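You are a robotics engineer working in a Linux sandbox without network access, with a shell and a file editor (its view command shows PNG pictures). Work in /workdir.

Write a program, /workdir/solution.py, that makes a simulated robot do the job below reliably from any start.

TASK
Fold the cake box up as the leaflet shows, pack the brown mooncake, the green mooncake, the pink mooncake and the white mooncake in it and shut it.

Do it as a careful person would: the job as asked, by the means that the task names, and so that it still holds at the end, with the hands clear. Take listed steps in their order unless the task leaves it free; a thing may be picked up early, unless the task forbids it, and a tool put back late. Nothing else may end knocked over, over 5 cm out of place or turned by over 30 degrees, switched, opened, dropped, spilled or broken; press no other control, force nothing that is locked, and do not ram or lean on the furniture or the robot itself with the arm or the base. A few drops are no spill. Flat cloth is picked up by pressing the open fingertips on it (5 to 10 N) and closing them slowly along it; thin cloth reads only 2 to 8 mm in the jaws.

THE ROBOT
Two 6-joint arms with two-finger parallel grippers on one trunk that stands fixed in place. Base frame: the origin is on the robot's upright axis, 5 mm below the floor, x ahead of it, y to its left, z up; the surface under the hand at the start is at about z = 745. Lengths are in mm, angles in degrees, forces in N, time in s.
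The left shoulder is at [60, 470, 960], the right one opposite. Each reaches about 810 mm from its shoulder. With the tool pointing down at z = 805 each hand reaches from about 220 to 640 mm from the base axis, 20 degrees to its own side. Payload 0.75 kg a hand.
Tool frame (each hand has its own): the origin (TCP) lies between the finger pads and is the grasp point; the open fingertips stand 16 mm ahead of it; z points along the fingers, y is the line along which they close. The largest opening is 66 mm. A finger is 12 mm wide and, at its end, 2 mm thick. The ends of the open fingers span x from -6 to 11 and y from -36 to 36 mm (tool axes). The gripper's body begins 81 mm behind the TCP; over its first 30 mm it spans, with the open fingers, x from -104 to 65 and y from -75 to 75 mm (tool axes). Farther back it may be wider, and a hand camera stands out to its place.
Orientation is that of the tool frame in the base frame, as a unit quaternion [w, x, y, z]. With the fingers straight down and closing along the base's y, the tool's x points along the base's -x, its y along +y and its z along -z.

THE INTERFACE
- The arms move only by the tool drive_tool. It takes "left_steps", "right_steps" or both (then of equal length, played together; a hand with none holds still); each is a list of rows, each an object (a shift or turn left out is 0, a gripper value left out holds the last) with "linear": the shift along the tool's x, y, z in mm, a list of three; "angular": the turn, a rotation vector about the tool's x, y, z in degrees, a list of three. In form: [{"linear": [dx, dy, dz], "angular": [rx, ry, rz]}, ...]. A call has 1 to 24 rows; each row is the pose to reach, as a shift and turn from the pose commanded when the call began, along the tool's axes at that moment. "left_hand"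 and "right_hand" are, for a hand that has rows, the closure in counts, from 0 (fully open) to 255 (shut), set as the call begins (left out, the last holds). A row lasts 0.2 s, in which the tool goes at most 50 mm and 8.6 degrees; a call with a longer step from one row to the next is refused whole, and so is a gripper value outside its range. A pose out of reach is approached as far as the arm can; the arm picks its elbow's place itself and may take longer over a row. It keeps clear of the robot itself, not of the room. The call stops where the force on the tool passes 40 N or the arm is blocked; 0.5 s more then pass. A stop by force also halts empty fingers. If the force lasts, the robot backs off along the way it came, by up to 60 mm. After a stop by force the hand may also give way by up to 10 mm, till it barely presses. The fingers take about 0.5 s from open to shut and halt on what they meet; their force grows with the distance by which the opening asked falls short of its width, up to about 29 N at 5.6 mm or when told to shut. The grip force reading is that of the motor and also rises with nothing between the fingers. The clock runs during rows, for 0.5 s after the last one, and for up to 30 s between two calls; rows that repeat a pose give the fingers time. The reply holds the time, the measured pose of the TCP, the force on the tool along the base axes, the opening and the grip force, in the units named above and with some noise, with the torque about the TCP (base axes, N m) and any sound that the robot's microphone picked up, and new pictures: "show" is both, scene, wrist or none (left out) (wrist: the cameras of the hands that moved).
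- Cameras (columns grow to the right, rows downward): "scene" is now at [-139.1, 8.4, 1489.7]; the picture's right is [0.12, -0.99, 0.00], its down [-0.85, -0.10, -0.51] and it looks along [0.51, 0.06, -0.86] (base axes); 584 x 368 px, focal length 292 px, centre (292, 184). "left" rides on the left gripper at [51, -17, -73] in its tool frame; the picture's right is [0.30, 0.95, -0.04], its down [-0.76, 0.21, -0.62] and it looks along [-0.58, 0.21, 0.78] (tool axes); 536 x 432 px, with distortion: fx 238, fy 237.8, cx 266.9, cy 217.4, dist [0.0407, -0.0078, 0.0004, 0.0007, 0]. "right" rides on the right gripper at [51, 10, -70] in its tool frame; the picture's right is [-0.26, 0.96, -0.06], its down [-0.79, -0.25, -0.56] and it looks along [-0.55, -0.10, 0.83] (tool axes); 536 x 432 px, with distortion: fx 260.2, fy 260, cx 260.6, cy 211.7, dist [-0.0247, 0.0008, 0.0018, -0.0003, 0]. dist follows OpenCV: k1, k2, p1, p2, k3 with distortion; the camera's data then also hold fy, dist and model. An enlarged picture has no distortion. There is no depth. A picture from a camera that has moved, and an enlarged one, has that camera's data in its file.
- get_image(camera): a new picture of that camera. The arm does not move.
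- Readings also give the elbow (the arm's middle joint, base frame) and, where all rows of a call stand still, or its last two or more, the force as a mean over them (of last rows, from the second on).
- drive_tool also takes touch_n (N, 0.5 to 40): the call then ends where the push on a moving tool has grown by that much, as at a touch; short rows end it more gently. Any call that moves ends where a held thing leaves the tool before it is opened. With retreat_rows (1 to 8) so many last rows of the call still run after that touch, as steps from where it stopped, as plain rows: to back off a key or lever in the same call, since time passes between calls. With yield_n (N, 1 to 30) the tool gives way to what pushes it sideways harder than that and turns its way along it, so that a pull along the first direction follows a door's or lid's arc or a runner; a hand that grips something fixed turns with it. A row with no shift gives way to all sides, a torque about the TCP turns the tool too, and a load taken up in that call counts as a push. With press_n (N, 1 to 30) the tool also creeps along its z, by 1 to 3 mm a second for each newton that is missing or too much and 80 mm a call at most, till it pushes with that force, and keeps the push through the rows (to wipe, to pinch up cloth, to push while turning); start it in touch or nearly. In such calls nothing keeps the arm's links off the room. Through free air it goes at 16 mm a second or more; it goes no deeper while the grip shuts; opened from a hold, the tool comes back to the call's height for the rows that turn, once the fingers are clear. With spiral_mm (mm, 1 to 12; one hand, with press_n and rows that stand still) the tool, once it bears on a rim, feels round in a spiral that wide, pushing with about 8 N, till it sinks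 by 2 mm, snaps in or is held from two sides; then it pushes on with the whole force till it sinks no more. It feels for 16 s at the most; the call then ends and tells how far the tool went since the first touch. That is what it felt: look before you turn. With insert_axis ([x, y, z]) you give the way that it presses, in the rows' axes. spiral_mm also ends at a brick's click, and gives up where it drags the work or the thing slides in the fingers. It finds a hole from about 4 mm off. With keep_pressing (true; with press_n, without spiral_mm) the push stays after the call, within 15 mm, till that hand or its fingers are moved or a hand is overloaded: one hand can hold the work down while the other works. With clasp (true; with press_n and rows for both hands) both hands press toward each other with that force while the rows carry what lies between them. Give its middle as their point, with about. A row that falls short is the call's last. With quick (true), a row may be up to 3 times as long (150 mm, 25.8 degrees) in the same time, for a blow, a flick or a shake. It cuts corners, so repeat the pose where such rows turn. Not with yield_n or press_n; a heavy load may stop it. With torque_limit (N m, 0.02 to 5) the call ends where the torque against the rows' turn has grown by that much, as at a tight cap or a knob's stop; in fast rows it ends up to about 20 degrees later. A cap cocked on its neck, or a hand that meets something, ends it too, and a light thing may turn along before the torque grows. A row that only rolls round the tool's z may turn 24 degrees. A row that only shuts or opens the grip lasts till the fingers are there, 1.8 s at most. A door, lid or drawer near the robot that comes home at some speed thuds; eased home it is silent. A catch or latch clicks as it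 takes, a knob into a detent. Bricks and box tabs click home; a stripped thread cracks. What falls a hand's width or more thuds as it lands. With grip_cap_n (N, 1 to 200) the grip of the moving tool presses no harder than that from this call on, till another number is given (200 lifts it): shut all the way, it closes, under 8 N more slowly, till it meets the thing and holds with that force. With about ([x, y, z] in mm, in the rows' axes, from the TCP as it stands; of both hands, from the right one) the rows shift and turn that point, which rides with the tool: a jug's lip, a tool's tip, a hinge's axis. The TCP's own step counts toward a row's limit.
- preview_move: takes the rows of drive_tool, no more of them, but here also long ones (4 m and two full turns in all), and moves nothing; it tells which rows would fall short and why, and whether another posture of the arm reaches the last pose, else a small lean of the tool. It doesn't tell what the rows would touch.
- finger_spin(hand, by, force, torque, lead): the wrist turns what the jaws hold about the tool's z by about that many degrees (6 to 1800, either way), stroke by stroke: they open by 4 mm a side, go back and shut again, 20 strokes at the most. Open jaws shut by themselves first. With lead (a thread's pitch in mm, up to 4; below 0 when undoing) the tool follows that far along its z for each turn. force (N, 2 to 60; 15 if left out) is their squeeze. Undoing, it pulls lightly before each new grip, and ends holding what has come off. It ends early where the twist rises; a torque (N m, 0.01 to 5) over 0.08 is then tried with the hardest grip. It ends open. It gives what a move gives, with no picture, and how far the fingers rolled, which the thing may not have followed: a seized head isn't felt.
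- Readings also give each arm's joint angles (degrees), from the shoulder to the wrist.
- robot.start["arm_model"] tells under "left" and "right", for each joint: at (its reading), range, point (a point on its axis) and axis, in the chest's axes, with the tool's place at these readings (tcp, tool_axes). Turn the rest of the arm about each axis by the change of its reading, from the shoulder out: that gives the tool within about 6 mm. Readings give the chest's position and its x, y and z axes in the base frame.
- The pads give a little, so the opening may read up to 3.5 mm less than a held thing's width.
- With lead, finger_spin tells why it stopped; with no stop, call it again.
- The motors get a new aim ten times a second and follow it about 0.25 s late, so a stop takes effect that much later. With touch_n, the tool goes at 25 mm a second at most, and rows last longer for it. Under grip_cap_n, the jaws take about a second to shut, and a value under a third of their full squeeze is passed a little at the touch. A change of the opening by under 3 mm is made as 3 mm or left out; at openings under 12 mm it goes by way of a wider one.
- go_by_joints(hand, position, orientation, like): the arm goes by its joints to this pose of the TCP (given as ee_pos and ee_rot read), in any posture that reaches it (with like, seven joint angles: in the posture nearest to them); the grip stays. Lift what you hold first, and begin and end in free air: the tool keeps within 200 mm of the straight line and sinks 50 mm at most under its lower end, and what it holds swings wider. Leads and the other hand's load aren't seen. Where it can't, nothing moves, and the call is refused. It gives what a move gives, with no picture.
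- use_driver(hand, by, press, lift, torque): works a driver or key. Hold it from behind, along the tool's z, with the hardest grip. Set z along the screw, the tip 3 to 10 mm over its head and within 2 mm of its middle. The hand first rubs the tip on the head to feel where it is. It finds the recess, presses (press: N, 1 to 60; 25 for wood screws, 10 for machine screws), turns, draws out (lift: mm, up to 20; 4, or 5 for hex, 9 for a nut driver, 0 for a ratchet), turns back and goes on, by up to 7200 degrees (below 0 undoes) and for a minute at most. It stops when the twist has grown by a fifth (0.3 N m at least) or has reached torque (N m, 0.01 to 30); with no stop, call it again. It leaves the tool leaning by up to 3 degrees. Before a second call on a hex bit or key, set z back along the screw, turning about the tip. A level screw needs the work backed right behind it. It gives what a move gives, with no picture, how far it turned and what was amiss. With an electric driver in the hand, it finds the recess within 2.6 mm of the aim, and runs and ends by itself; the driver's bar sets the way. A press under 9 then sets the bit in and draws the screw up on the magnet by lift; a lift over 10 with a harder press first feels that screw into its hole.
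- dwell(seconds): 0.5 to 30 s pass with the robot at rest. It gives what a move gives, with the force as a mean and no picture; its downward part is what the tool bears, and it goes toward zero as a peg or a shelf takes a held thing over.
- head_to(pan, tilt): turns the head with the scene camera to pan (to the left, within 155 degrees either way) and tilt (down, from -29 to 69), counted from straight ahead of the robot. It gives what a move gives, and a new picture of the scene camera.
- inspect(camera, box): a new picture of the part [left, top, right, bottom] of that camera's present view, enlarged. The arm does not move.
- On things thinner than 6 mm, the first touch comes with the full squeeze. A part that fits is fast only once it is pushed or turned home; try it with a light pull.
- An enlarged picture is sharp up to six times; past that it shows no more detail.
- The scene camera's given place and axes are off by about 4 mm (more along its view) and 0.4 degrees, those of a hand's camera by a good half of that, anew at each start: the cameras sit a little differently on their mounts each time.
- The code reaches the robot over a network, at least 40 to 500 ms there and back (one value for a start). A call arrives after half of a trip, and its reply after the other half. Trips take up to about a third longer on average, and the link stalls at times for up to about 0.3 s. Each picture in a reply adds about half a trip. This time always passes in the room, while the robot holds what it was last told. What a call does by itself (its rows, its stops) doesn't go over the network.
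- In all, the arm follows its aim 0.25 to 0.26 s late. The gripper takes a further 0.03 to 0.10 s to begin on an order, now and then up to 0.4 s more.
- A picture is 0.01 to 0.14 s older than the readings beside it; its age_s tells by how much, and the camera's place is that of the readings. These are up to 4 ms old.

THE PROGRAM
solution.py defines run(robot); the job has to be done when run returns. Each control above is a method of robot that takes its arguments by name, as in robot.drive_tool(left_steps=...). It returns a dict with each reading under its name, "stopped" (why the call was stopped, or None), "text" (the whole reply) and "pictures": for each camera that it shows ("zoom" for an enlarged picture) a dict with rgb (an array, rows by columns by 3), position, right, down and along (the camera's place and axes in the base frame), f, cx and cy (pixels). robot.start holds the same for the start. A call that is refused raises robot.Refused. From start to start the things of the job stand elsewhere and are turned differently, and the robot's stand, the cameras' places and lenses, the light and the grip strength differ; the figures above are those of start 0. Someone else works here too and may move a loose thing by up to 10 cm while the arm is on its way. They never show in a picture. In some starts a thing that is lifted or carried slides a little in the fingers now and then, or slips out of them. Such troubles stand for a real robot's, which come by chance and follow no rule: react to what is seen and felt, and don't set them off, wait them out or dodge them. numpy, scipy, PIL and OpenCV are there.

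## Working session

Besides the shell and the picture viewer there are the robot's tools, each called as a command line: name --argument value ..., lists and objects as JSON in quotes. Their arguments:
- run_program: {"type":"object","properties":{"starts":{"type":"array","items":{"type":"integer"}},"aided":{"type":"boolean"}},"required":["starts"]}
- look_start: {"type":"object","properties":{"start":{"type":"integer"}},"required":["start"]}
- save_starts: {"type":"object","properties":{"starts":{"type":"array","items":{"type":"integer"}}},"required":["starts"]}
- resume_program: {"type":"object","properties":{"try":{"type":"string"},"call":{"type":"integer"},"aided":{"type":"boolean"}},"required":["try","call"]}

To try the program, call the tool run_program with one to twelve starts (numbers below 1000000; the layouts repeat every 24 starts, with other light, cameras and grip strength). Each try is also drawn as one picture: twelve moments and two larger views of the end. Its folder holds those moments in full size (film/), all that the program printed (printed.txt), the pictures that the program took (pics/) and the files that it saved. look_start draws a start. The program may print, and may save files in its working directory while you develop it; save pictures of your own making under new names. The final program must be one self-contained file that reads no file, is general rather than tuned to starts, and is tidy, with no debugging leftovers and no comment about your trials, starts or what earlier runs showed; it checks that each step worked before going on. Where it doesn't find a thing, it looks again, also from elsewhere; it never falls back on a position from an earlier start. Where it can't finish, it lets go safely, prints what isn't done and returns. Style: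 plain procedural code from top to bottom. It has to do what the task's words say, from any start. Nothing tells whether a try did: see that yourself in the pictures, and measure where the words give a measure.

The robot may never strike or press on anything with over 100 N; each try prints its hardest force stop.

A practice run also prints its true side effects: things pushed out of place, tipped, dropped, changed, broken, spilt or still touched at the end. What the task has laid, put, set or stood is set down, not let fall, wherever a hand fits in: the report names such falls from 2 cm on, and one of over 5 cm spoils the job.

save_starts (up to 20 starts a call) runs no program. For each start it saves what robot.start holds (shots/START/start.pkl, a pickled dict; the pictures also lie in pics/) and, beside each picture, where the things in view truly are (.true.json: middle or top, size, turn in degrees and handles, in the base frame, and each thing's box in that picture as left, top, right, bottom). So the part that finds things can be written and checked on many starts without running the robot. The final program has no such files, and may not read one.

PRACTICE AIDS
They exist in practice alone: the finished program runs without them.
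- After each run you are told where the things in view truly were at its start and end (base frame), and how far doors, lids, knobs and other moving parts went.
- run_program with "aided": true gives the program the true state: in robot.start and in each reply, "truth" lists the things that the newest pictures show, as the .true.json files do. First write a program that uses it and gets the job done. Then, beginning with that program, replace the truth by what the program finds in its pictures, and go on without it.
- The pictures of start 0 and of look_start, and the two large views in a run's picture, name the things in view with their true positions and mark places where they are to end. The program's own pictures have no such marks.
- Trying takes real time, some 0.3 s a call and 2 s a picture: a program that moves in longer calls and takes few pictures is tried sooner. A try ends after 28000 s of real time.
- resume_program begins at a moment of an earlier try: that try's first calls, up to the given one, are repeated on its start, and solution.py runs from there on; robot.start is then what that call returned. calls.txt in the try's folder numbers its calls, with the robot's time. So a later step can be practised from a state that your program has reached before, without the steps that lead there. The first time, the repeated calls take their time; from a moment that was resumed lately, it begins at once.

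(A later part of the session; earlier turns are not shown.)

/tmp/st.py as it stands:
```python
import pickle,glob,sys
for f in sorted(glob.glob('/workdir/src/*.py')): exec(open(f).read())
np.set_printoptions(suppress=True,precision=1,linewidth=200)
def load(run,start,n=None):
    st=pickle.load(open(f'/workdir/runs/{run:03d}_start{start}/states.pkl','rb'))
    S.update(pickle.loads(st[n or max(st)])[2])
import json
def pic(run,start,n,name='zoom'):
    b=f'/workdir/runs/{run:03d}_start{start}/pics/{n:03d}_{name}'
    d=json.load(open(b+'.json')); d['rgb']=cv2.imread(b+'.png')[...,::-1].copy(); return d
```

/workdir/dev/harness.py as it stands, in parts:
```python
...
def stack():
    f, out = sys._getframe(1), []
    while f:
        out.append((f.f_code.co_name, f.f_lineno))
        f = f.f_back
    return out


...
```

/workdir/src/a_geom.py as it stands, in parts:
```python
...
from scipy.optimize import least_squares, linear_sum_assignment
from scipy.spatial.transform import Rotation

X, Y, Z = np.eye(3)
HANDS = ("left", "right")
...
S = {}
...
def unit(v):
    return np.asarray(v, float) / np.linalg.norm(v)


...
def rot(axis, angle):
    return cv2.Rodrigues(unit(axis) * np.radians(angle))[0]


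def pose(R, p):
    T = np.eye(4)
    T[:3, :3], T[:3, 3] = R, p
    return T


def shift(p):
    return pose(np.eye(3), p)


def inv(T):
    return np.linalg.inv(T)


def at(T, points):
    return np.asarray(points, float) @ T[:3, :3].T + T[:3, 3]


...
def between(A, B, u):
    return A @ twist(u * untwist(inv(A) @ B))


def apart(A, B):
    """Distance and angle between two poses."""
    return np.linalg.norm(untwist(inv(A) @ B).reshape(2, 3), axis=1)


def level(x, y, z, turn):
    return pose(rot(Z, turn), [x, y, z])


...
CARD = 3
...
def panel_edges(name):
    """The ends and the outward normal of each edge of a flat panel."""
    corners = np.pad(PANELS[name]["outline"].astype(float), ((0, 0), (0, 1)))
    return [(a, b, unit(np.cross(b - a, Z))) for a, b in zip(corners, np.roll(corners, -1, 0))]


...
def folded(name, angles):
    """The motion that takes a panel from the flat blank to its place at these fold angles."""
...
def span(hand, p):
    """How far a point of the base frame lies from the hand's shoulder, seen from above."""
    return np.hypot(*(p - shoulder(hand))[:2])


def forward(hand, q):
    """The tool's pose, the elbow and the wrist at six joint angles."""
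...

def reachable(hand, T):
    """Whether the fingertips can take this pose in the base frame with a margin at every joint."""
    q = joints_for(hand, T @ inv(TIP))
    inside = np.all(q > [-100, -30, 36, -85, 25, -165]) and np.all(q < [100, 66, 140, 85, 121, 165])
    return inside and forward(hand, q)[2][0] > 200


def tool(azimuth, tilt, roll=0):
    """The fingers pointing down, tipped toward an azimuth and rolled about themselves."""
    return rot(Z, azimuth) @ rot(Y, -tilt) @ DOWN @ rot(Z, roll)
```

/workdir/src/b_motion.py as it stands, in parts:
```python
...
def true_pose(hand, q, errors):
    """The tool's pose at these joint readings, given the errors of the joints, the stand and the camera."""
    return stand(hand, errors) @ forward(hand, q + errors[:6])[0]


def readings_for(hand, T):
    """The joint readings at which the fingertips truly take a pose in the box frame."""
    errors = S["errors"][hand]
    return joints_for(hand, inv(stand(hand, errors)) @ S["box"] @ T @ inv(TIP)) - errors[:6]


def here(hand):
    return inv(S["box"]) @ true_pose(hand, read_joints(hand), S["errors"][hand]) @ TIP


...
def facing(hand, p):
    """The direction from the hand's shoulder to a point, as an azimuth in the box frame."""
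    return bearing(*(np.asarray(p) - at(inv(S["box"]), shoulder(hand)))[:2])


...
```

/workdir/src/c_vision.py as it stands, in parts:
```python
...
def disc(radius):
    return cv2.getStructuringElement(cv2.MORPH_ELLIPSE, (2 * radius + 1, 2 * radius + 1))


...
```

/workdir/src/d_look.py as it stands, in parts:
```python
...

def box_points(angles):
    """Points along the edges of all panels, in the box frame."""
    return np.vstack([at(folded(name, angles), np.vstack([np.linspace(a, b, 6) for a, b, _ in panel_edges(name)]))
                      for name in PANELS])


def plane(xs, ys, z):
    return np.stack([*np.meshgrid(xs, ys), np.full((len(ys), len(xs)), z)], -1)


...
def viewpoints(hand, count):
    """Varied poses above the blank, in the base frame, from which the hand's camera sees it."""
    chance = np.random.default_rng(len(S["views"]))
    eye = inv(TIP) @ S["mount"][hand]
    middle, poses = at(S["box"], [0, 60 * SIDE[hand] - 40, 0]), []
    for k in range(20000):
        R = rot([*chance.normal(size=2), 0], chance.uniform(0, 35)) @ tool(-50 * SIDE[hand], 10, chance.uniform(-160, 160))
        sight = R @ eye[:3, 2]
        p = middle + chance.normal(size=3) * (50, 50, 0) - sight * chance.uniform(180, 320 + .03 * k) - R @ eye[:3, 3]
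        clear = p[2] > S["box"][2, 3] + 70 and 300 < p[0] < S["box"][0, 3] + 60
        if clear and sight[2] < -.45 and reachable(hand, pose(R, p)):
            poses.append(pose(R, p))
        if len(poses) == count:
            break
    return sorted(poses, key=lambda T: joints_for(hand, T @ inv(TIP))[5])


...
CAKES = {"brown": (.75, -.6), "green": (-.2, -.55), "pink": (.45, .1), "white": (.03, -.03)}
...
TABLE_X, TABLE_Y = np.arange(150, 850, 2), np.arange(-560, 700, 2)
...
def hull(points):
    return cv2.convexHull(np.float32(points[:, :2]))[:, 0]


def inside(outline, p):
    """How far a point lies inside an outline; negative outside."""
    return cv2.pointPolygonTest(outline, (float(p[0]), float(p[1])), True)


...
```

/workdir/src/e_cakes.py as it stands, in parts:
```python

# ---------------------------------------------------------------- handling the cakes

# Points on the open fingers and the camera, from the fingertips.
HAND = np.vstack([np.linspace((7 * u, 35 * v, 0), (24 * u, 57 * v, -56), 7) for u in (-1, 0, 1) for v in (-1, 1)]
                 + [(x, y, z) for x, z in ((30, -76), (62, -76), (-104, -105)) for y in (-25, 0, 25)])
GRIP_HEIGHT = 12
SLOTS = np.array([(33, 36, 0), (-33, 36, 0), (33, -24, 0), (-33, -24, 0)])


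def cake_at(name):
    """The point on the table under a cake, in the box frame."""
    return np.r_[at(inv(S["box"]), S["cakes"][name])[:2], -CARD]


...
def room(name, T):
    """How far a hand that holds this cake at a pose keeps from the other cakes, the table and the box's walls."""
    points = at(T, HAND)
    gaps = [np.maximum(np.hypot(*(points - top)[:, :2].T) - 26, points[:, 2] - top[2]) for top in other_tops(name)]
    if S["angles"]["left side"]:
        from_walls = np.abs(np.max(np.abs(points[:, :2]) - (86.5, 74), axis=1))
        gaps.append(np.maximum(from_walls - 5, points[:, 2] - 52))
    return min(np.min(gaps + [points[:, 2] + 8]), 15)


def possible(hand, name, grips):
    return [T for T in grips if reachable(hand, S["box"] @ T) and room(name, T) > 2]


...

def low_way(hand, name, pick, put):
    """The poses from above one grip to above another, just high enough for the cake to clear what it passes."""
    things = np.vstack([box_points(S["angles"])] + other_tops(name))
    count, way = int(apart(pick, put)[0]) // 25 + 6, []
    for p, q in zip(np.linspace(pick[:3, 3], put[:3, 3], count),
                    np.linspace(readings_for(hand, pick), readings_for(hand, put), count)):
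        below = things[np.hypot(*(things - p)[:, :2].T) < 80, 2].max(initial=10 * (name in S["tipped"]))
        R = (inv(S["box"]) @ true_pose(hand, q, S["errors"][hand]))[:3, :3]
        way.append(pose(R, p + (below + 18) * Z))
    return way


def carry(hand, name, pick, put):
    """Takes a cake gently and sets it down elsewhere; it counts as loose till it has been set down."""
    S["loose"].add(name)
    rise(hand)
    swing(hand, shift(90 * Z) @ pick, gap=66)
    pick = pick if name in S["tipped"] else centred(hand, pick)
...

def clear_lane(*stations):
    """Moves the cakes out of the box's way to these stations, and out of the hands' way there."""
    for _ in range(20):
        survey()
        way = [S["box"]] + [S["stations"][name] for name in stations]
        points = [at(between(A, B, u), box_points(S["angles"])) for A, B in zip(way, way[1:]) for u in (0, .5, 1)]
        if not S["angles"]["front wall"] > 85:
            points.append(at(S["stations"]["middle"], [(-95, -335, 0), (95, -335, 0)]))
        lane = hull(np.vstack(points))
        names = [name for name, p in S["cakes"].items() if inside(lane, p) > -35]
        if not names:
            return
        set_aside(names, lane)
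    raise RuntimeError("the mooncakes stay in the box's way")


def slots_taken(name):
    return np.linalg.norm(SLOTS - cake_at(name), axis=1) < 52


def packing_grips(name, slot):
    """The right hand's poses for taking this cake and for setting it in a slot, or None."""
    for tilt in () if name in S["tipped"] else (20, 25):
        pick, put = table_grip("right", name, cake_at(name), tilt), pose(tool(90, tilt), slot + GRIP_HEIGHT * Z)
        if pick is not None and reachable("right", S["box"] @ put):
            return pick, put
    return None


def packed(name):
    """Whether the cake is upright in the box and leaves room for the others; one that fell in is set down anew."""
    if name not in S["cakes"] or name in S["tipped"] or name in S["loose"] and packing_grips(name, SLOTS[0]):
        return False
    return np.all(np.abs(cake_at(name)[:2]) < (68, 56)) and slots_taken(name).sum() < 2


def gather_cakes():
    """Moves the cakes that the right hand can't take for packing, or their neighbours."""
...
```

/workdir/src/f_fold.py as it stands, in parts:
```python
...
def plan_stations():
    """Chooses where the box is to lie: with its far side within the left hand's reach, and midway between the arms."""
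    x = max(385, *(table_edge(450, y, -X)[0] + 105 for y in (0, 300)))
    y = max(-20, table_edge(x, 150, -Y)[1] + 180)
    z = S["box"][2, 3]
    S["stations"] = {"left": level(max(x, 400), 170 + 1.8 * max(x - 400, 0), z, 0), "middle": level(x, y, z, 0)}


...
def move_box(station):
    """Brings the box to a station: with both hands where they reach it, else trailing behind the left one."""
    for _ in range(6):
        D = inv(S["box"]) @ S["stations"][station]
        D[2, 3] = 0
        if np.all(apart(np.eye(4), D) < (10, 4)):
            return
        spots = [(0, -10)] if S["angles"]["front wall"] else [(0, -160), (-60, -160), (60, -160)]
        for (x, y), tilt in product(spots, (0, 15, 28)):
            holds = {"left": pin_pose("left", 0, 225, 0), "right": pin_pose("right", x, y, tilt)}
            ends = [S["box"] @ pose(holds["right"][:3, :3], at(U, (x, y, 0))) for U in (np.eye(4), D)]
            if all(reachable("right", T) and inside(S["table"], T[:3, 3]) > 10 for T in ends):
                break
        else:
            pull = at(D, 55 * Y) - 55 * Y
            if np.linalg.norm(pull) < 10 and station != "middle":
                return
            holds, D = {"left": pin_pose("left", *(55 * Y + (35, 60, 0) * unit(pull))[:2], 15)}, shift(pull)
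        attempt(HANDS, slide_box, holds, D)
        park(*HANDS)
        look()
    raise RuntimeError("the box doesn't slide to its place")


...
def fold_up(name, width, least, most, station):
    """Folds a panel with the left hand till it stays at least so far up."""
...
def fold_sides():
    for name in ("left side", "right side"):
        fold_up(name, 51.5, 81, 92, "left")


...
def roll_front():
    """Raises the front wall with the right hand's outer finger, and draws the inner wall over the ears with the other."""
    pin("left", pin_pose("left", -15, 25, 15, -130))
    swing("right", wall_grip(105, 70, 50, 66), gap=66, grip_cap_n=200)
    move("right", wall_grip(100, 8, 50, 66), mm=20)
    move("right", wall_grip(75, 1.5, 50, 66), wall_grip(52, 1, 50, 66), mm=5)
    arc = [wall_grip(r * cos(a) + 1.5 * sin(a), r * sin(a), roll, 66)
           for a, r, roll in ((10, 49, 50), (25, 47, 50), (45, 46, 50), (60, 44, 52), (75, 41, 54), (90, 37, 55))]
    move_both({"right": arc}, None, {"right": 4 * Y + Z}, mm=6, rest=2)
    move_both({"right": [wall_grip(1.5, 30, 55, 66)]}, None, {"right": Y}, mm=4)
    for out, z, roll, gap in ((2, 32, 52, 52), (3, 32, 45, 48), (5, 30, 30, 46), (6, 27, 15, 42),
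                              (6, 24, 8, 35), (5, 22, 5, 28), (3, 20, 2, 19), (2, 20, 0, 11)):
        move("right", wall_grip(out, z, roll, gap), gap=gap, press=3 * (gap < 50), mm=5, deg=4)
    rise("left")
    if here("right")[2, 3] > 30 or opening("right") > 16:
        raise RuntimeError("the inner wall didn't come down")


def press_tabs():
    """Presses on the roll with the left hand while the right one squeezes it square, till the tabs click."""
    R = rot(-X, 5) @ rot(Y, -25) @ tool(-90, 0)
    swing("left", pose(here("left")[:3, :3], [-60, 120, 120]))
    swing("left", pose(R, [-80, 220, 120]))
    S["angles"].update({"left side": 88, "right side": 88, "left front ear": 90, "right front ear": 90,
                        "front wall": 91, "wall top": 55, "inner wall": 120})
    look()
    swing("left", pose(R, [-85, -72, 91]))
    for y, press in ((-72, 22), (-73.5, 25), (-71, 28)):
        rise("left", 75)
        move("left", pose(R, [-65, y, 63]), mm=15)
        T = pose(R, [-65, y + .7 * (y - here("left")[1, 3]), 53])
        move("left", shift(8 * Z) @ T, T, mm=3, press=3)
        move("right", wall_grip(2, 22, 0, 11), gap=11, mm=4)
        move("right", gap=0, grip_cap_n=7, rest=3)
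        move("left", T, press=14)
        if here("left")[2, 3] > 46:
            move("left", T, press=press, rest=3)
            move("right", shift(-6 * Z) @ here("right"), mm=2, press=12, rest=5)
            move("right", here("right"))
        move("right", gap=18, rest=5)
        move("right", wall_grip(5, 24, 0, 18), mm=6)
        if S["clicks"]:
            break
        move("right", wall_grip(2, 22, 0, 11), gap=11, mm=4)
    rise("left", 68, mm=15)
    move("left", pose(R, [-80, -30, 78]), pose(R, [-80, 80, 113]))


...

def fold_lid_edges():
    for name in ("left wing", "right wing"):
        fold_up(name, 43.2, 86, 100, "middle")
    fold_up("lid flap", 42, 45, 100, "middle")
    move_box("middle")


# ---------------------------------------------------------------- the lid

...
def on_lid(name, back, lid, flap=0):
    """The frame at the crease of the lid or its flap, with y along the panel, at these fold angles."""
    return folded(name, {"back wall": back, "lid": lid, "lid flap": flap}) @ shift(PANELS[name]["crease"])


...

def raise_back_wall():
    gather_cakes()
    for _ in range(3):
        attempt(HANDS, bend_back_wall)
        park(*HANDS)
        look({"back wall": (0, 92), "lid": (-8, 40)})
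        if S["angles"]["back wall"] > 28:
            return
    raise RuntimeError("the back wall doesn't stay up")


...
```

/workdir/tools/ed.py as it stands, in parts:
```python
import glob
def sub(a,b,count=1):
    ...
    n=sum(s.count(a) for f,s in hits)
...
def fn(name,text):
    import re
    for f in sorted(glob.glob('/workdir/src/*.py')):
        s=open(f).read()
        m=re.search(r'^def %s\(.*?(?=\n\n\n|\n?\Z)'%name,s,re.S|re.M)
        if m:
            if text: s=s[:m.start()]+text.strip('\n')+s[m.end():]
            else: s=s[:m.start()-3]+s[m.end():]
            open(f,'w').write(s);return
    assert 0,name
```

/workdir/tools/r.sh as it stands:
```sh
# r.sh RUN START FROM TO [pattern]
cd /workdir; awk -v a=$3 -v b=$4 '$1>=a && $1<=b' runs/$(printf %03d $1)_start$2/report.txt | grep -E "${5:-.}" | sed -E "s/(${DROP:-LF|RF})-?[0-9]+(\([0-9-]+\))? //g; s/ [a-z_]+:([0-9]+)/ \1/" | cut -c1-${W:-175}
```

```bash
cd /workdir && grep " == " runs/067_start45/report.txt | tr '\n' ';'; echo; DROP='LF|RF|LS|RS|FW|WT|IW' W=200 sh tools/r.sh 67 45 700 860 | grep -vE " (carry|centred)" | awk '!/ S / || !s++' | cut -c1-170 | tail -60
```

```text
143 == step 1 t341 real 379;262 == step 2 t582 real 739;352 == step 3 t802 real 1141;446 == step 4 t990 real 1488;617 == step 5 t1322 real 2075;726 == step 6 t1558 real 2438;809 == step 7 t1722 real 2685;
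709 . 1506 | l 2.7,286.1,16.4 e 2.7,0.5,1.4 g2/17 F -3,2,-2
714 L 1533 t1520 at 383,-23,-2 m0.02 LB84 RB84 BW12 LID6(3) LW89 RW88(69) FL48(52) | box -3,-2,-1 y0 t0
716 . 1524 | l -17.5,261.5,30.0 e 2.5,11.4,-2.7 g0/20 F -7,10,6
718 . 1525 | l -22.5,75.7,73.6 e -2.5,-2.4,3.7 g0/20 F -5,9,4 | r 31.7,-76.4,46.4 e 3.0,-1.4,-0.6 g13/5 F 4,2,3
726 L 1546 t1558 at 381,-30,-4 m0.02 LB84 RB84 BW36(40) LID10 LW89 RW88 FL48(52) | box -4,-2,-1 y0 t0
726 == step 6 t1558 real 2438
727 L 916 t1558 at 381,-30,-4 m0.02 LB84 RB84 BW36 LID10 LW89 RW88 FL48(52) | box -4,-2,-1 y0 t0
731 . 998 | r -80.4,-134.5,59.6 e -0.3,-1.3,0.6 g65/0 F 0,1,-4
732 . 1031 | r -80.4,-134.5,7.9 e 0.7,-2.2,-1.1 g65/0 F 0,-0,-5
733 . 1032 | r -80.6,-133.5,8.2 e 0.5,-1.1,-0.8 g46/5 F 0,0,0
736 . 1038 | r 34.0,35.3,11.9 e 1.0,-0.7,-0.1 g46/4 F 0,0,-2
737 . 1041 | r 32.7,35.9,11.0 e -0.3,-0.1,-1.0 g55/0 F -0,-0,0
738 . 1042 | r 33.6,22.6,48.9 e 0.9,0.4,0.3 g55/0 F 0,1,0
741 L 916 t1594 at 381,-30,-4 m0.02 LB84 RB84 BW36 LID10(3) LW89 RW88(69) FL48(52) | box -3,-2,-1 y0 t0
745 . 998 | r 200.5,-139.9,59.0 e -0.8,-0.7,0.0 g66/0 F -0,-0,1
746 . 1031 | r 195.1,-138.6,6.4 e -3.1,-1.1,-2.6 g66/0 F -1,-1,1
747 . 1032 | r 197.3,-136.5,7.6 e -0.9,0.9,-1.4 g45/4 F 0,-0,0
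748 . 1035 | r 197.5,-139.7,25.7 e -0.7,-2.3,-1.3 g45/4 F -0,-0,0
750 . 1038 | r -33.5,34.1,10.4 e -0.5,-1.9,-1.6 g45/4 F -0,-1,0
751 . 1041 | r -33.4,33.7,9.2 e -0.4,-2.3,-2.8 g54/0 F -0,-0,-1
752 . 1042 | r -31.8,20.0,47.0 e 1.6,-0.3,0.1 g54/0 F 0,0,-0
755 L 916 t1626 at 381,-30,-4 m0.06 LB84 RB84 BW36(40) LID10(3) LW89 RW88 FL48(52) | box -4,-2,-1 y0 t0
759 . 998 | r 195.2,-56.2,58.3 e -0.7,-1.8,-0.7 g66/0 F 0,0,-2
760 . 1031 | r 193.3,-53.9,8.8 e 0.5,-0.3,-0.2 g66/0 F 0,0,0
761 . 1032 | r 192.5,-53.4,7.2 e -0.3,0.3,-1.8 g46/3 F 1,1,-1
762 . 1035 | r 193.2,-53.6,27.4 e 0.4,0.0,0.4 g46/2 F -0,-0,-0
764 . 1038 | r 33.2,-24.9,10.9 e 0.2,-0.9,-1.1 g46/2 F 1,1,-1
765 . 1041 | r 32.7,-25.4,9.4 e -0.3,-1.4,-2.6 g55/0 F 0,0,-0
766 . 1042 | r 33.0,-38.8,46.9 e 0.4,0.2,-0.1 g55/0 F -0,-0,0
769 L 916 t1656 at 381,-30,-4 m0.02 LB84 RB84 BW36 LID10 LW89 RW88(69) FL48(52) | box -3,-2,-1 y0 t0
773 . 998 | r 21.3,-142.2,58.1 e 0.3,-1.6,-0.9 g66/0 F 0,0,-2
774 . 1031 | r 20.7,-141.0,7.4 e 0.7,-1.3,-1.6 g66/0 F 0,0,-1
775 . 1032 | r 19.9,-140.9,7.6 e -0.1,-1.3,-1.4 g46/2 F 0,0,-1
776 !! 1035 stopped in row 5 (right hand): the held thing left the tool; the commanded pose is now the measured one
783 L 916 t1684 at 381,-30,-4 m0.02 LB84 RB84 BW36(40) LID10 LW89 RW88 FL48(52) | box -4,-2,-1 y0 t0
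797 . 998 | r 13.2,-142.0,57.2 e -0.4,0.0,-1.8 g66/0 F 0,1,-1
798 . 1031 | r 14.7,-141.8,8.6 e 1.1,-0.7,-0.4 g66/0 F 0,0,-4
799 . 1032 | r 14.6,-140.8,8.3 e 1.0,0.2,-0.7 g45/4 F 0,0,-1
802 . 1038 | r -32.2,-24.0,11.1 e 0.8,0.0,-0.9 g45/5 F 0,0,-2
803 . 1041 | r -32.6,-24.7,10.1 e 0.4,-0.7,-1.9 g54/0 F -0,-0,-2
804 . 1042 | r -31.9,-38.4,48.3 e 0.7,-0.2,0.6 g54/0 F 0,1,-1
807 L 916 t1722 at 381,-30,-4 m0.07 LB84 RB84 BW36 LID10 LW89 RW88 FL48(52) | box -4,-2,-1 y0 t0
809 == step 7 t1722 real 2685
811 . 1483 | r 30.1,-79.7,50.5 e 0.1,-0.7,-1.5 g12/0 F -1,-2,-1
812 . 1484 | r 31.8,-74.8,50.1 e 1.8,-1.8,-1.9 g12/0 F 0,-0,-2
813 . 1485 | r 31.3,-74.4,46.2 e 1.3,-1.4,-0.8 g13/5 F 1,1,3
816 . 1525 | l -21.9,76.6,73.2 e -1.9,-1.5,3.3 g0/20 F -1,3,2 | r 31.6,-73.8,46.4 e 1.6,-0.8,-0.6 g13/4 F 2,0,3
819 L 1558 t1753 at 379,-53,6 m0.10 LB84(91) RB84(91) BW88(90) LID46(38) LW89 RW88(69) FL49 | box -5,-5,-1 y-2 t0
822 . 1572 | l 20.0,96.2,38.5 e 0.0,1.2,-1.5 g0/20 F -2,3,-1
823 . 1573 | l 20.7,84.9,37.6 e 0.7,1.9,-2.4 g0/21 F 1,-1,-3
824 . 1577 | l 20.8,80.8,40.7 e 0.8,-2.2,0.7 g0/21 F -3,6,1
825 . 1577 | l 20.4,80.4,42.4 e 0.4,-2.6,2.4 g0/21 F 3,-4,-4
826 . 1577 | l 19.3,79.8,42.4 e -0.7,-3.2,2.4 g0/20 F 3,-4,-4
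827 . 1577 | l 18.4,79.4,42.2 e -1.6,-3.6,2.2 g0/20 F 3,-5,-4
828 . 1577 | l 16.2,79.6,41.7 e -3.8,-3.4,1.7 g0/20 F -4,8,3
829 . 1577 | l 16.9,79.0,42.0 e -3.1,-4.0,2.0 g0/20 F -1,1,-1 | r 15.5,-43.6,70.9 e -4.5,6.9,-0.0 g29/0 F -1,-1,-4
831 . 1580 | r 17.9,-61.1,51.1 e -2.1,-0.9,-1.6 g29/0 F -0,-0,-2
832 . 1581 | r 14.6,-64.0,40.2 e -5.4,-3.9,-12.5 g29/0 F 0,0,0
849 !! look failed 0.36134535  box 28,-60,-1 y17 t0
849 !! FAILED the box doesn't look as it should
```

```bash
cd /workdir && DROP='LF|RF|LS|RS|FW|WT|IW|LB|RB' W=200 sh tools/r.sh 67 45 446 710 ' L fold_up| L move_box| S |!!' | sed -E 's/\(-?[0-3],-?[0-3]\)//g' | cut -c1-150; DROP='LF|RF|LS|RS|FW|WT|IW|LB|RB' sh tools/r.sh 67 45 617 710 ' L ' | cut -c1-100; ls runs/067_start45/pics | grep zoom.png | sed 's/_zoom.png//' | tr '\n' ' '
```

```text
482 L 1332 t1061 at 389,-10,-5 m0.01 LW63 | box -3,-2,-1 y-1 t0
505 L 1332 t1101 at 390,-11,-5 m0.00 LW89 | box -4,-2,-1 y-1 t0
519 L 1332 t1131 at 392,-12,-6 m0.00 LW89 RW7(10) | box -4,-1,-1 y-0 t0
539 !! 1290 stopped in row 13 (left hand): the held thing left the tool; the commanded pose is now the measured one
549 L 1332 t1191 at 393,-11,-5 m0.00 LW89 RW62(59) | box -4,-2,-1 y-0 t0
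572 L 1332 t1232 at 391,-11,-4 m0.00 LW89 RW88 | box -3,-1,-1 y-1 t0
599 L 1332 t1287 at 392,-14,-4 m0.00 LW89 RW88 FL48 | box -3,-1,-1 y0 t0
617 L 1227 t1322 at 387,-18,-3 m0.00 LW89 RW88 FL48 | box -4,-1,-1 y-0 t0
620 S brown 585,419 pink 572,-99(5,0) green 571,-184(6,0) white 583,11(5,1)
635 S brown 291,-157(4,0) pink 572,-99(5,0) green 571,-184(6,0) white 583,11(5,1)
649 S brown 291,-157(4,0) pink 572,-98(5,1) green 571,-184(6,0) white 542,100
655 !! 1037 stopped in row 1 (left hand): the held thing left the tool; the commanded pose is now the measured one
655 !! attempt failed carry stopped in row 1 (left hand): the held thing left the tool; the commanded pose i
674 S brown 291,-157(4,0) pink 572,-98(5,1) white 545,119(4,2)* green 571,-184(6,0)
688 S brown 291,-157(4,0) pink 572,-99(5,0) green 571,-184(6,0) white 568,5(4,2)
702 S brown 291,-157(4,0) pink 572,-99(5,0) white 391,-172(4,0) green 571,-184(6,0)
617 L 1227 t1322 at 387,-18,-3 m0.00 LW89 RW88 FL48 | box -4,-1,-1 y-0 t0
618 L 916 t1322 at 387,-18,-3 m0.00 LW89 RW88 FL48 | box -3,-1,-1 y-0 t0
633 L 916 t1359 at 387,-18,-3 m0.00 LW89 RW88 FL48 | box -3,-1,-1 y-0 t0
647 L 916 t1389 at 387,-18,-3 m0.00 LW89 RW88 FL48 | box -3,-1,-1 y-0 t0
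662 L 916 t1418 at 387,-18,-2 m0.00 LW89 RW88 FL48 | box -3,-1,-1 y-1 t0
686 L 916 t1458 at 382,-25,-3 m0.02 LW89 RW88(69) FL48 | box -3,-1,-1 y-0 t0
700 L 916 t1489 at 382,-25,-3 m0.02 LW89 RW88 FL48 | box -3,-1,-1 y-0 t0
004 038 039 041 042 043 044 046 063 064 066 081 082 083 098 099 100 114 115 116 128 147 148 176 208 233 248 279 304 307 308 309 327 345 360 370 387 398 401 402 403 432 452 477 498 536 559 574 605 628 656 675 676 677 678 691 692 693 706 707 708 721 722 723 724 725 726 727 728 729 730 731 732 733 746 747 748 760 761 762 774 787 788 789 790 802 803 804 817 818 819 831 832 833 845 846 847 848 849 850 851 852 853 854 855 856 858 870 871 872 882 904 906 908 910 912 
```

```bash
cd /workdir && cp -r src /tmp/src_067 && cat > /tmp/e3.py <<'E'
import sys;sys.path.insert(0,'tools')
from ed import *
sub('from scipy.spatial.transform import Rotation\n','from scipy.spatial.distance import cdist\nfrom scipy.spatial.transform import Rotation\n')
fn('box_points','''
def box_points(angles):
    """Points along the edges of all panels, in the box frame."""
    return np.vstack([at(folded(name, angles), np.linspace(a, b, int(np.linalg.norm(b - a) / 10) + 2)[1:])
                      for name in PANELS for a, b, _ in panel_edges(name)])
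''')
fn('reachable','')
sub('''def here(hand):''','''def reachable(hand, T):
    """Whether the fingertips can take a pose in the box frame with a margin at every joint."""
    q = readings_for(hand, T)
    within = np.all(q > [-100, -30, 36, -85, 17 + abs(q[3]) / 8, -165]) and np.all(q < [100, 68, 140, 85, 121, 165])
    return within and forward(hand, q)[2][0] > 200


def here(hand):''')
sub('reachable(hand, pose(R, p)):','reachable(hand, inv(S["box"]) @ pose(R, p)):')
sub('''            ends = [S["box"] @ pose(holds["right"][:3, :3], at(U, (x, y, 0))) for U in (np.eye(4), D)]
            if all(reachable("right", T) and inside(S["table"], T[:3, 3]) > 10 for T in ends):''',
'''            ends = [pose(holds["right"][:3, :3], at(U, (x, y, 0))) for U in (np.eye(4), D)]
            if all(reachable("right", T) and inside(S["table"], at(S["box"], T[:3, 3])) > 10 for T in ends):''')
s=open('src/e_cakes.py').read()
import re
def get(name): return re.search(r'^def %s\(.*?(?=\n\n\n|\n?\Z)'%name,s,re.S|re.M)[0]
open('src/e_cakes.py','w').write('''

# ---------------------------------------------------------------- handling the cakes

# Points on the open fingers, the camera and the gripper's body, from the fingertips.
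HAND = np.vstack([np.linspace((7 * u, 35 * v, 0), (24 * u, 57 * v, -56), 7) for u in (-1, 0, 1) for v in (-1, 1)]
                 + [plane(range(*xs, 12), range(*ys, 12), z).reshape(-1, 3) for xs, ys, z in
                    (((33, 70), (-30, 31), -76), ((-24, 25), (-72, 73), -95), ((-104, -30), (-24, 25), -105))])
GRIP_HEIGHT = 12
SLOTS = np.array([(33, 36, 0), (-33, 36, 0), (33, -24, 0), (-33, -24, 0)])


'''+get('cake_at')+'''


def obstacles(name):
    """The box's raised edges and the other cakes, as posts in the box frame: x, y, top and radius."""
    return np.reshape([(*p, 4) for p in box_points(S["angles"]) if p[2] > 12]
                      + [(*cake_at(other)[:2], 50 if other in S["tipped"] else 26, 26)
                         for other in S["cakes"] if other != name], (-1, 4))


def room(posts, T):
    """How far the open hand keeps from these posts and from the table at a pose."""
    points = at(T, HAND)
    gaps = np.maximum(cdist(points[:, :2], posts[:, :2]) - posts[:, 3], points[:, 2:] - posts[:, 2] - 2)
    return min(gaps.min(initial=15), points[:, 2].min() + 8)


def possible(hand, posts, grips):
    return [T for T in grips if reachable(hand, T) and room(posts, T) > 2]


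def table_grip(hand, posts, p, tilt):
    """The roomiest reachable pose for holding an upright cake at a point, or None."""
    grips = [pose(tool(facing(hand, p) + turn, tilt), p + GRIP_HEIGHT * Z) for turn in range(-110, 111, 10)]
    return min(possible(hand, posts, grips), key=lambda T: abs(readings_for(hand, T)[5]) / 30 - room(posts, T),
               default=None)


'''+get('centred')+'''


def low_way(hand, name, pick, put):
    """The poses from above one grip to above another, just high enough for cake and hand to clear what they pass."""
    posts, count, way = obstacles(name), int(apart(pick, put)[0]) // 25 + 6, []
    for p, q in zip(np.linspace(pick[:3, 3], put[:3, 3], count),
                    np.linspace(readings_for(hand, pick), readings_for(hand, put), count)):
        below = posts[np.hypot(*(posts[:, :2] - p[:2]).T) < 80, 2].max(initial=10 * (name in S["tipped"]))
        T = pose((inv(S["box"]) @ true_pose(hand, q, S["errors"][hand]))[:3, :3], p + (below + 18) * Z)
        while room(posts, T) < 12:
            T = shift(10 * Z) @ T
        way.append(T)
    return way


'''+get('carry')+'''


def trouble(p, lane, margin=0):
    """How badly a cake lies at a point: out of the right hand's reach, in the lane, or too far off for packing."""
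    far = span("right", p) + margin
    return 4 * (far > 705) + 2 * (max(inside(part, p) for part in lane) > -35 - margin) + 1 * (far > 675)


def footprint(poses, angles):
    points = box_points(angles)
    return hull(np.vstack([at(T, points) for T in poses]))


def spots_for(name, lane):
    """Costs and points, in the box frame, of the free spots that are better for a cake than its own."""
    own, box = S["cakes"][name], footprint([S["box"]], S["angles"])
    worst = max(trouble(own, lane) + (name in S["tipped"]), 1)
    free, spots = S["bare"].copy(), []
    for p in [*S["cakes"].values(), *at(S["box"], box_points(S["angles"]))]:
        cv2.circle(free, np.int32((p[:2] - (TABLE_X[0], TABLE_Y[0])) / 2), 35, 1, -1)
    for p in plane(TABLE_X, TABLE_Y, S["box"][2, 3] - CARD)[::5, ::5][cv2.erode(free, disc(16))[::5, ::5] > 0]:
        if inside(S["table"], p) > 34 and inside(box, p) < -48 and trouble(p, lane, 13) < worst:
            gap = min([np.hypot(*(p - q)[:2]) for q in S["cakes"].values() if q is not own] + [85])
            cost = 1000 * trouble(p, lane, 13) + max(span("right", p), 450) + np.linalg.norm(p - own) / 5 - 3 * gap
            spots += [(cost, at(inv(S["box"]), p))] * int(gap > 64)
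    return sorted(spots, key=lambda spot: spot[0])


def level_moves(hand, name, spots):
    """Costs and grips for moving an upright cake."""
    posts = obstacles(name)
    for tilt in (20, 28, 36, 46):
        pick = table_grip(hand, posts, cake_at(name), tilt)
        for cost, p in [] if pick is None else spots:
            ahead = pose(tool(facing(hand, p), tilt), p + GRIP_HEIGHT * Z)
            put = table_grip(hand, posts, p, tilt) if reachable(hand, ahead) else None
            if put is not None:
                yield cost + tilt, pick, put
                break


def righting_moves(hand, name, spots):
    """Costs and grips for turning a tumbled cake's top upward as far as the wrist allows."""
    normal, middle = S["tipped"][name] @ S["box"][:3, :3], at(inv(S["box"]), S["cakes"][name])
    posts, picks = obstacles(name), []
    for azimuth, tilt, sign in product(range(0, 360, 10), (1, 15, 30, 45, 55), (1, -1)):
        z = tool(azimuth, tilt)[:, 2]
        y = sign * unit(np.cross(z, normal))
        if abs(y[2]) < .2:
            picks.append(pose(np.stack([np.cross(y, z), y, z], 1), middle + 4 * z + 3 * abs(normal[2]) * Z))
    picks = possible(hand, posts, picks)
    for cost, p in spots[:120:20]:
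        puts = possible(hand, posts, [pose(tool(*angles), p + 10 * Z)
                                      for angles in product(range(0, 360, 10), (15, 30, 42, 50), (0, 180))])
        for pick, put in product(picks, puts):
            up = put[2, :3] @ (normal @ pick[:3, :3])
            if up > normal[2] + .6:
                yield cost - 1000 * up, pick, shift(15 * np.sqrt(abs(1 - up * up)) * Z) @ put


def set_aside(names, lane):
    """Moves one of these cakes to a better spot; tells whether there was one to try."""
    plans = []
    for name in names:
        spots, moves = spots_for(name, lane), righting_moves if name in S["tipped"] else level_moves
        for hand in HANDS:
            near = [spot for spot in spots if span(hand, at(S["box"], spot[1])) < 692]
            plans += [(cost, hand, name, pick, put) for cost, pick, put in moves(hand, name, near)]
    if plans:
        _, hand, name, pick, put = min(plans, key=lambda plan: plan[0])
        attempt([hand], carry, hand, name, pick, put)
    return bool(plans)


def clear_lane(*stations):
    """Moves the cakes out of the box's and the hands' way to these stations, and into the right hand's reach."""
    for _ in range(24):
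        survey()
        way = [S["box"]] + [S["stations"][name] for name in stations]
        folds = S["angles"], S["angles"] | {"left side": 85, "right side": 85}
        lane = [footprint([between(A, B, u) for u in (0, .5, 1)], angles) for A, B, angles in zip(way, way[1:], folds)]
        if S["angles"]["front wall"] < 85:
            lane.append(hull(at(S["stations"]["middle"], plane((-10, 55), (-335, -150), 0).reshape(-1, 3))))
        if not set_aside([name for name, p in S["cakes"].items() if trouble(p, lane) > 1], lane):
            break
    if any(inside(lane[0], p) > -27 for p in S["cakes"].values()):
        raise RuntimeError("a mooncake stays in the box's way")


'''+get('slots_taken')+'''


def packing_grips(name, slot):
    """The right hand's poses for taking this cake and for setting it in a slot, or None."""
    for tilt in () if name in S["tipped"] else (20, 25):
        pick = table_grip("right", obstacles(name), cake_at(name), tilt)
        put = pose(tool(90, tilt), slot + GRIP_HEIGHT * Z)
        if pick is not None and reachable("right", put):
            return pick, put
    return None


'''+get('packed')+'''


def advance(name):
    """Packs a cake, or else moves it to where it can be taken for packing; tells whether there was a way to try."""
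    crowd = sum((slots_taken(other) for other in S["cakes"] if other != name), np.zeros(len(SLOTS)))
    if crowd.min():
        name = max(S["cakes"], key=lambda other: slots_taken(other).sum())
        crowd -= slots_taken(name)
    grips = packing_grips(name, SLOTS[crowd.argmin()])
    if grips:
        attempt(["right"], carry, "right", name, *grips)
    return bool(grips) or set_aside([name], [footprint([S["box"]], S["angles"])])


def pack_cakes():
    for _ in range(30):
        survey()
        names = [name for name in CAKES if not packed(name)]
        if not names:
            return
        if not any(advance(name) for name in names if name in S["cakes"]):
            break
    raise RuntimeError(f"the {names[0]} mooncake " + ("doesn't get in" if names[0] in S["cakes"] else "isn't found"))
''')
sub('''def raise_back_wall():
    gather_cakes()
''','''def raise_back_wall():
''')
fn('fold_lid_edges','''
def fold_lid_edges():
    clear_lane("middle")
    for name in ("left wing", "right wing"):
        fold_up(name, 43.2, 86, 100, "middle")
    fold_up("lid flap", 42, 45, 100, "middle")
    move_box("middle")
''')
E
python3 /tmp/e3.py
cat > dev/logi.py <<'E'
"""offline cake logistics: logi.py SEED_FROM SEED_TO [layouts]"""
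exec(open('/tmp/st.py').read())
import time
L=pickle.load(open('/workdir/dev/layouts.pkl','rb'))
def survey():
    S['cakes']={k:p+np.r_[rng.normal(size=2),0] for k,p in W.items()}
    m=np.zeros((len(TABLE_Y),len(TABLE_X)),np.uint8)
    cell=lambda p: np.int32((np.asarray(p)[...,:2]-(TABLE_X[0],TABLE_Y[0]))/2)
    cv2.fillPoly(m,[cell(S['table'])],1); m[:,TABLE_X>740]=0
    cv2.fillPoly(m,[cell(footprint([S['box']],S['angles']))],0)
    for p in W.values(): cv2.circle(m,cell(p+(12,0,0)),20,0,-1)
    S['bare']=m
def attempt(hands,skill,hand,name,pick,put):
    n[0]+=1
    if n[0]==mover:
        for _ in range(100):
            p=W[name]+rot(Z,rng.uniform(0,360))@X*rng.uniform(50,100)
            if inside(S['table'],p)>35 and inside(footprint([S['box']],S['angles']),p)<-35 and min(span(h,p) for h in HANDS)<715 and all(np.linalg.norm(p-q)>62 for k,q in W.items() if k!=name):
                W[name]=p; log.append(f'{name[0]}!{p[0]:.0f},{p[1]:.0f}'); return
    p=at(S['box'],put[:3,3]); W[name]=np.r_[p[:2]+rng.normal(size=2)*2,W[name][2]]
    inbox=np.all(abs(put[:2,3])<60)
    log.append(name[0].upper() if inbox else f"{name[0]}{hand[0].upper()}{np.degrees(np.arccos(-put[2,2])):.0f}>{p[0]:.0f},{p[1]:.0f}")
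tot=bad=0
for seed in range(int(sys.argv[1]),int(sys.argv[2])):
  for k in map(int,sys.argv[3].split(',')) if len(sys.argv)>3 else range(24):
    l=L[k];rng=np.random.default_rng(seed*100+k);log=[];n=[0];mover=rng.integers(1,9) if seed else 0;t=time.time()
    W={a:b.copy() for a,b in l['cakes'].items()}
    if seed: W=dict(zip(rng.permutation(list(W)).tolist(),W.values()))
    S.update(errors=l['errors'],box=l['box'],table=l['table'],angles={a:0 for a in PANELS if a!='floor'},tipped={},loose=set())
    jog=lambda T:T@level(*rng.normal(size=2)*5,0,rng.normal()*2.5)
    try:
        plan_stations();clear_lane('left','middle');S['box']=jog(S['stations']['left']);log.append('|')
        S['angles'].update({'left side':84,'right side':84});clear_lane('middle');S['box']=jog(S['stations']['middle']);log.append('|')
        S['angles'].update({a:85 for a in PANELS if 'ear' in a});clear_lane('middle')
        S['angles'].update({'front wall':89.5,'wall top':84,'inner wall':95,'left side':89,'right side':89});S['box']=jog(S['box']);clear_lane('middle');log.append('|')
        S['angles'].update({'left wing':88,'right wing':88,'lid flap':55,'back wall':40,'lid':4});S['box']=jog(S['stations']['middle']@shift([-4,-6,0]))
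        pack_cakes();r='ok'
    except RuntimeError as e: r='FAIL '+str(e);bad+=1
    tot+=n[0]
    order=''.join(x for x in log if x in 'BGPW')
    if not seed or r!='ok' or len(sys.argv)>3: print(seed,k,S['stations']['middle'][:2,3].round(),' '.join(log),r,f'{time.time()-t:.0f}s')
print('moves',tot,'bad',bad)
E
python3 dev/logi.py 0 1
```

```text
0 0 [445. -20.] bR20>550,-310 gR20>570,-230 wR36>590,-120 | | | B G P W ok 2s
0 1 [385. -20.] gR20>490,-290 bR20>520,-210 pR20>580,-300 | | | B G P W ok 2s
0 2 [385. -20.] wR20>520,-220 bL28>540,-20 gL20>340,-120 gR20>530,-140 | | | B G P W ok 2s
0 3 [385. -20.] gR20>510,-230 pR20>590,-340 | | | B G P W ok 1s
0 4 [385. -20.] wR20>490,-290 gR20>520,-190 pR20>530,-100 | | | B G P W ok 1s
0 5 [385. -20.] gR20>490,-280 pR20>520,-190 bR20>580,-280 wR20>530,-100 | | | B G P W ok 3s
0 6 [385. -20.] pR20>520,-220 wR20>560,-340 bR20>530,-130 | | | B G P W ok 2s
0 7 [389. -20.] bR20>530,-190 wR20>530,-120 pR20>610,-170 | | | B G P W ok 1s
0 8 [385. -20.] pR20>530,-150 gR20>540,-60 bL28>560,-0 wL20>330,-110 wR20>620,-140 | | | bL28>510,10 bL28>510,10 B G P W ok 3s
0 9 [385. -20.] wR20>490,-280 pR20>550,-340 gR20>520,-200 | | | bR36>590,-100 B G P W ok 2s
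0 10 [407. -20.] bR20>520,-240 gR20>550,-160 pR20>610,-220 wR20>560,-70 | | | B G P W ok 2s
0 11 [403. -20.] gL36>270,-180 bR20>510,-330 wR28>540,-170 | | | B G P W ok 2s
0 12 [393. -20.] bR20>500,-370 pR20>510,-460 | | | B G P W ok 1s
0 13 [385. -20.] gR20>490,-340 wR20>510,-430 | | | B G P W ok 1s
0 14 [385. -20.] gR20>490,-340 wR20>490,-250 bR20>520,-170 | | | B G P W ok 2s
0 15 [385. -20.] wR20>490,-320 gR20>510,-400 pR20>510,-230 bR36>630,-180 | | | B G P W ok 3s
0 16 [385. -20.] wR20>490,-250 bR20>520,-170 gR28>570,-240 pR20>540,-80 | | | B G P W ok 3s
0 17 [385. -20.] bR20>490,-290 pR20>560,-240 wR36>540,-50 | | | B G P W ok 2s
0 18 [385. -20.] pR20>500,-370 wR20>580,-410 | | | B G P W ok 1s
0 19 [385. -20.] gR20>490,-340 pR20>490,-250 wR20>550,-400 bR20>520,-170 | | | B G P W ok 3s
0 20 [385. -20.] gR20>490,-270 bR20>520,-190 pR20>570,-260 | | | B G P W ok 1s
0 21 [385. -20.] gR20>520,-190 pR20>530,-100 bL28>540,-20 wL20>330,-110 wR20>600,-170 | | | B G P W ok 4s
0 22 [423. -20.] bR20>530,-270 wR20>560,-190 gR20>610,-260 pR20>570,-100 | | | B G P W ok 2s
0 23 [385. -20.] gR20>490,-280 bR20>520,-190 wR28>580,-280 pR20>530,-100 | | | B G P W ok 2s
moves 179 bad 0
```

```bash
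cd /workdir && cat > /tmp/e4.py <<'E'
import sys;sys.path.insert(0,'tools')
from ed import *
fn('level_moves','''
def level_moves(hand, name, spots):
    """Costs and grips for moving an upright cake to where the right hand can take it again."""
    posts = obstacles(name)
    for tilt in (20, 28, 36, 46):
        pick = table_grip(hand, posts, cake_at(name), tilt)
        for cost, p in [] if pick is None else spots:
            ahead = pose(tool(facing(hand, p), tilt), p + GRIP_HEIGHT * Z)
            put = table_grip(hand, posts, p, tilt, 6) if reachable(hand, ahead) else None
            again = 25 if span("right", at(S["box"], p)) < 663 else 36
            if put is not None and table_grip("right", posts, p, again, 9) is not None:
                yield cost + tilt + 300 * (hand == "left"), pick, put
                break
''')
fn('possible','''
def possible(hand, posts, grips, margin=2):
    return [T for T in grips if reachable(hand, T) and room(posts, T) > margin]
''')
fn('table_grip','''
def table_grip(hand, posts, p, tilt, margin=2):
    """The roomiest reachable pose for holding an upright cake at a point, or None."""
    grips = [pose(tool(facing(hand, p) + turn, tilt), p + GRIP_HEIGHT * Z) for turn in range(-110, 111, 10)]
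    return min(possible(hand, posts, grips, margin), default=None,
               key=lambda T: abs(readings_for(hand, T)[5]) / 30 - room(posts, T))
''')
E
python3 /tmp/e4.py; python3 dev/logi.py 0 1 | grep -E "L[0-9]|moves|FAIL|\| \| \| [a-z]"; (python3 dev/logi.py 1 6 > /tmp/o1 &) ; python3 dev/logi.py 6 11 > /tmp/o2; sleep 20; cat /tmp/o1 /tmp/o2 | cut -c1-330
```

```text
0 2 [385. -20.] wR20>520,-220 bL28>540,-20 gL20>340,-120 gR20>530,-140 | | | B G P W ok 2s
0 8 [385. -20.] pR20>530,-150 gR20>540,-60 bL20>330,-110 bR20>620,-140 wL20>330,-110 | FAIL a mooncake stays in the box's way 3s
0 9 [385. -20.] wR20>490,-280 pR20>550,-340 gR20>520,-200 | | | bR36>590,-100 B G P W ok 2s
0 21 [385. -20.] gR20>520,-190 pR20>530,-100 bL28>540,-20 wL20>330,-110 wR20>600,-170 | | | B G P W ok 3s
moves 173 bad 1
1 0 [445. -20.] pR20>550,-310 bR20>570,-230 wR36>590,-120 | | | B G P w!577,-25 FAIL the white mooncake doesn't get in 2s
1 8 [385. -20.] p!438,-16 pR20>530,-150 gR20>540,-60 bL20>330,-110 bR20>610,-140 wL20>330,-110 | FAIL a mooncake stays in the box's way 4s
1 10 [407. -20.] gR20>520,-240 pR20>550,-160 wR20>610,-220 bR20>560,-70 | | | b!545,-10 G P W FAIL the brown mooncake doesn't get in 2s
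2 8 [385. -20.] wR20>530,-150 pR20>540,-60 bL20>330,-110 bR20>620,-140 gL20>330,-110 | FAIL a mooncake stays in the box's way 4s
3 8 [385. -20.] wR20>530,-150 bR20>540,-60 gL20>330,-110 gR20>610,-120 pL20>330,-110 | FAIL a mooncake stays in the box's way 3s
4 8 [385. -20.] pR20>530,-150 bR20>540,-60 g!388,108 gR28>620,-140 wL20>330,-110 | FAIL a mooncake stays in the box's way 3s
5 8 [385. -20.] gR20>530,-150 bR20>540,-60 wL20>330,-110 wR20>620,-140 p!292,152 FAIL a mooncake stays in the box's way 3s
moves 973 bad 7
6 8 [385. -20.] gR20>530,-150 pR20>540,-60 b!527,112 bL20>330,-110 bR20>620,-140 wL20>330,-110 | FAIL a mooncake stays in the box's way 4s
7 8 [385. -20.] bR20>530,-150 wR20>540,-60 pL20>330,-110 p!404,-98 pR20>610,-120 gL20>330,-110 | FAIL a mooncake stays in the box's way 4s
8 8 [385. -20.] wR20>530,-150 gR20>540,-60 pL20>330,-110 pR20>610,-130 bL20>330,-110 | FAIL a mooncake stays in the box's way 3s
9 5 [385. -20.] wR20>490,-280 gR20>520,-200 pR20>570,-280 bR20>530,-110 | | | b!511,-53 G P W FAIL the brown mooncake doesn't get in 3s
9 8 [385. -20.] gR20>530,-150 bR20>540,-60 wL20>330,-110 wR20>620,-140 pL20>330,-110 | FAIL a mooncake stays in the box's way 3s
10 8 [385. -20.] pR20>530,-150 bR20>540,-60 g!489,89 gR36>610,-140 wL20>330,-110 | FAIL a mooncake stays in the box's way 3s
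10 16 [385. -20.] pR20>490,-250 wR20>520,-170 bR20>570,-250 gR28>540,-80 | | | B g!505,-29 P W FAIL the green mooncake doesn't get in 3s
moves 970 bad 7
```

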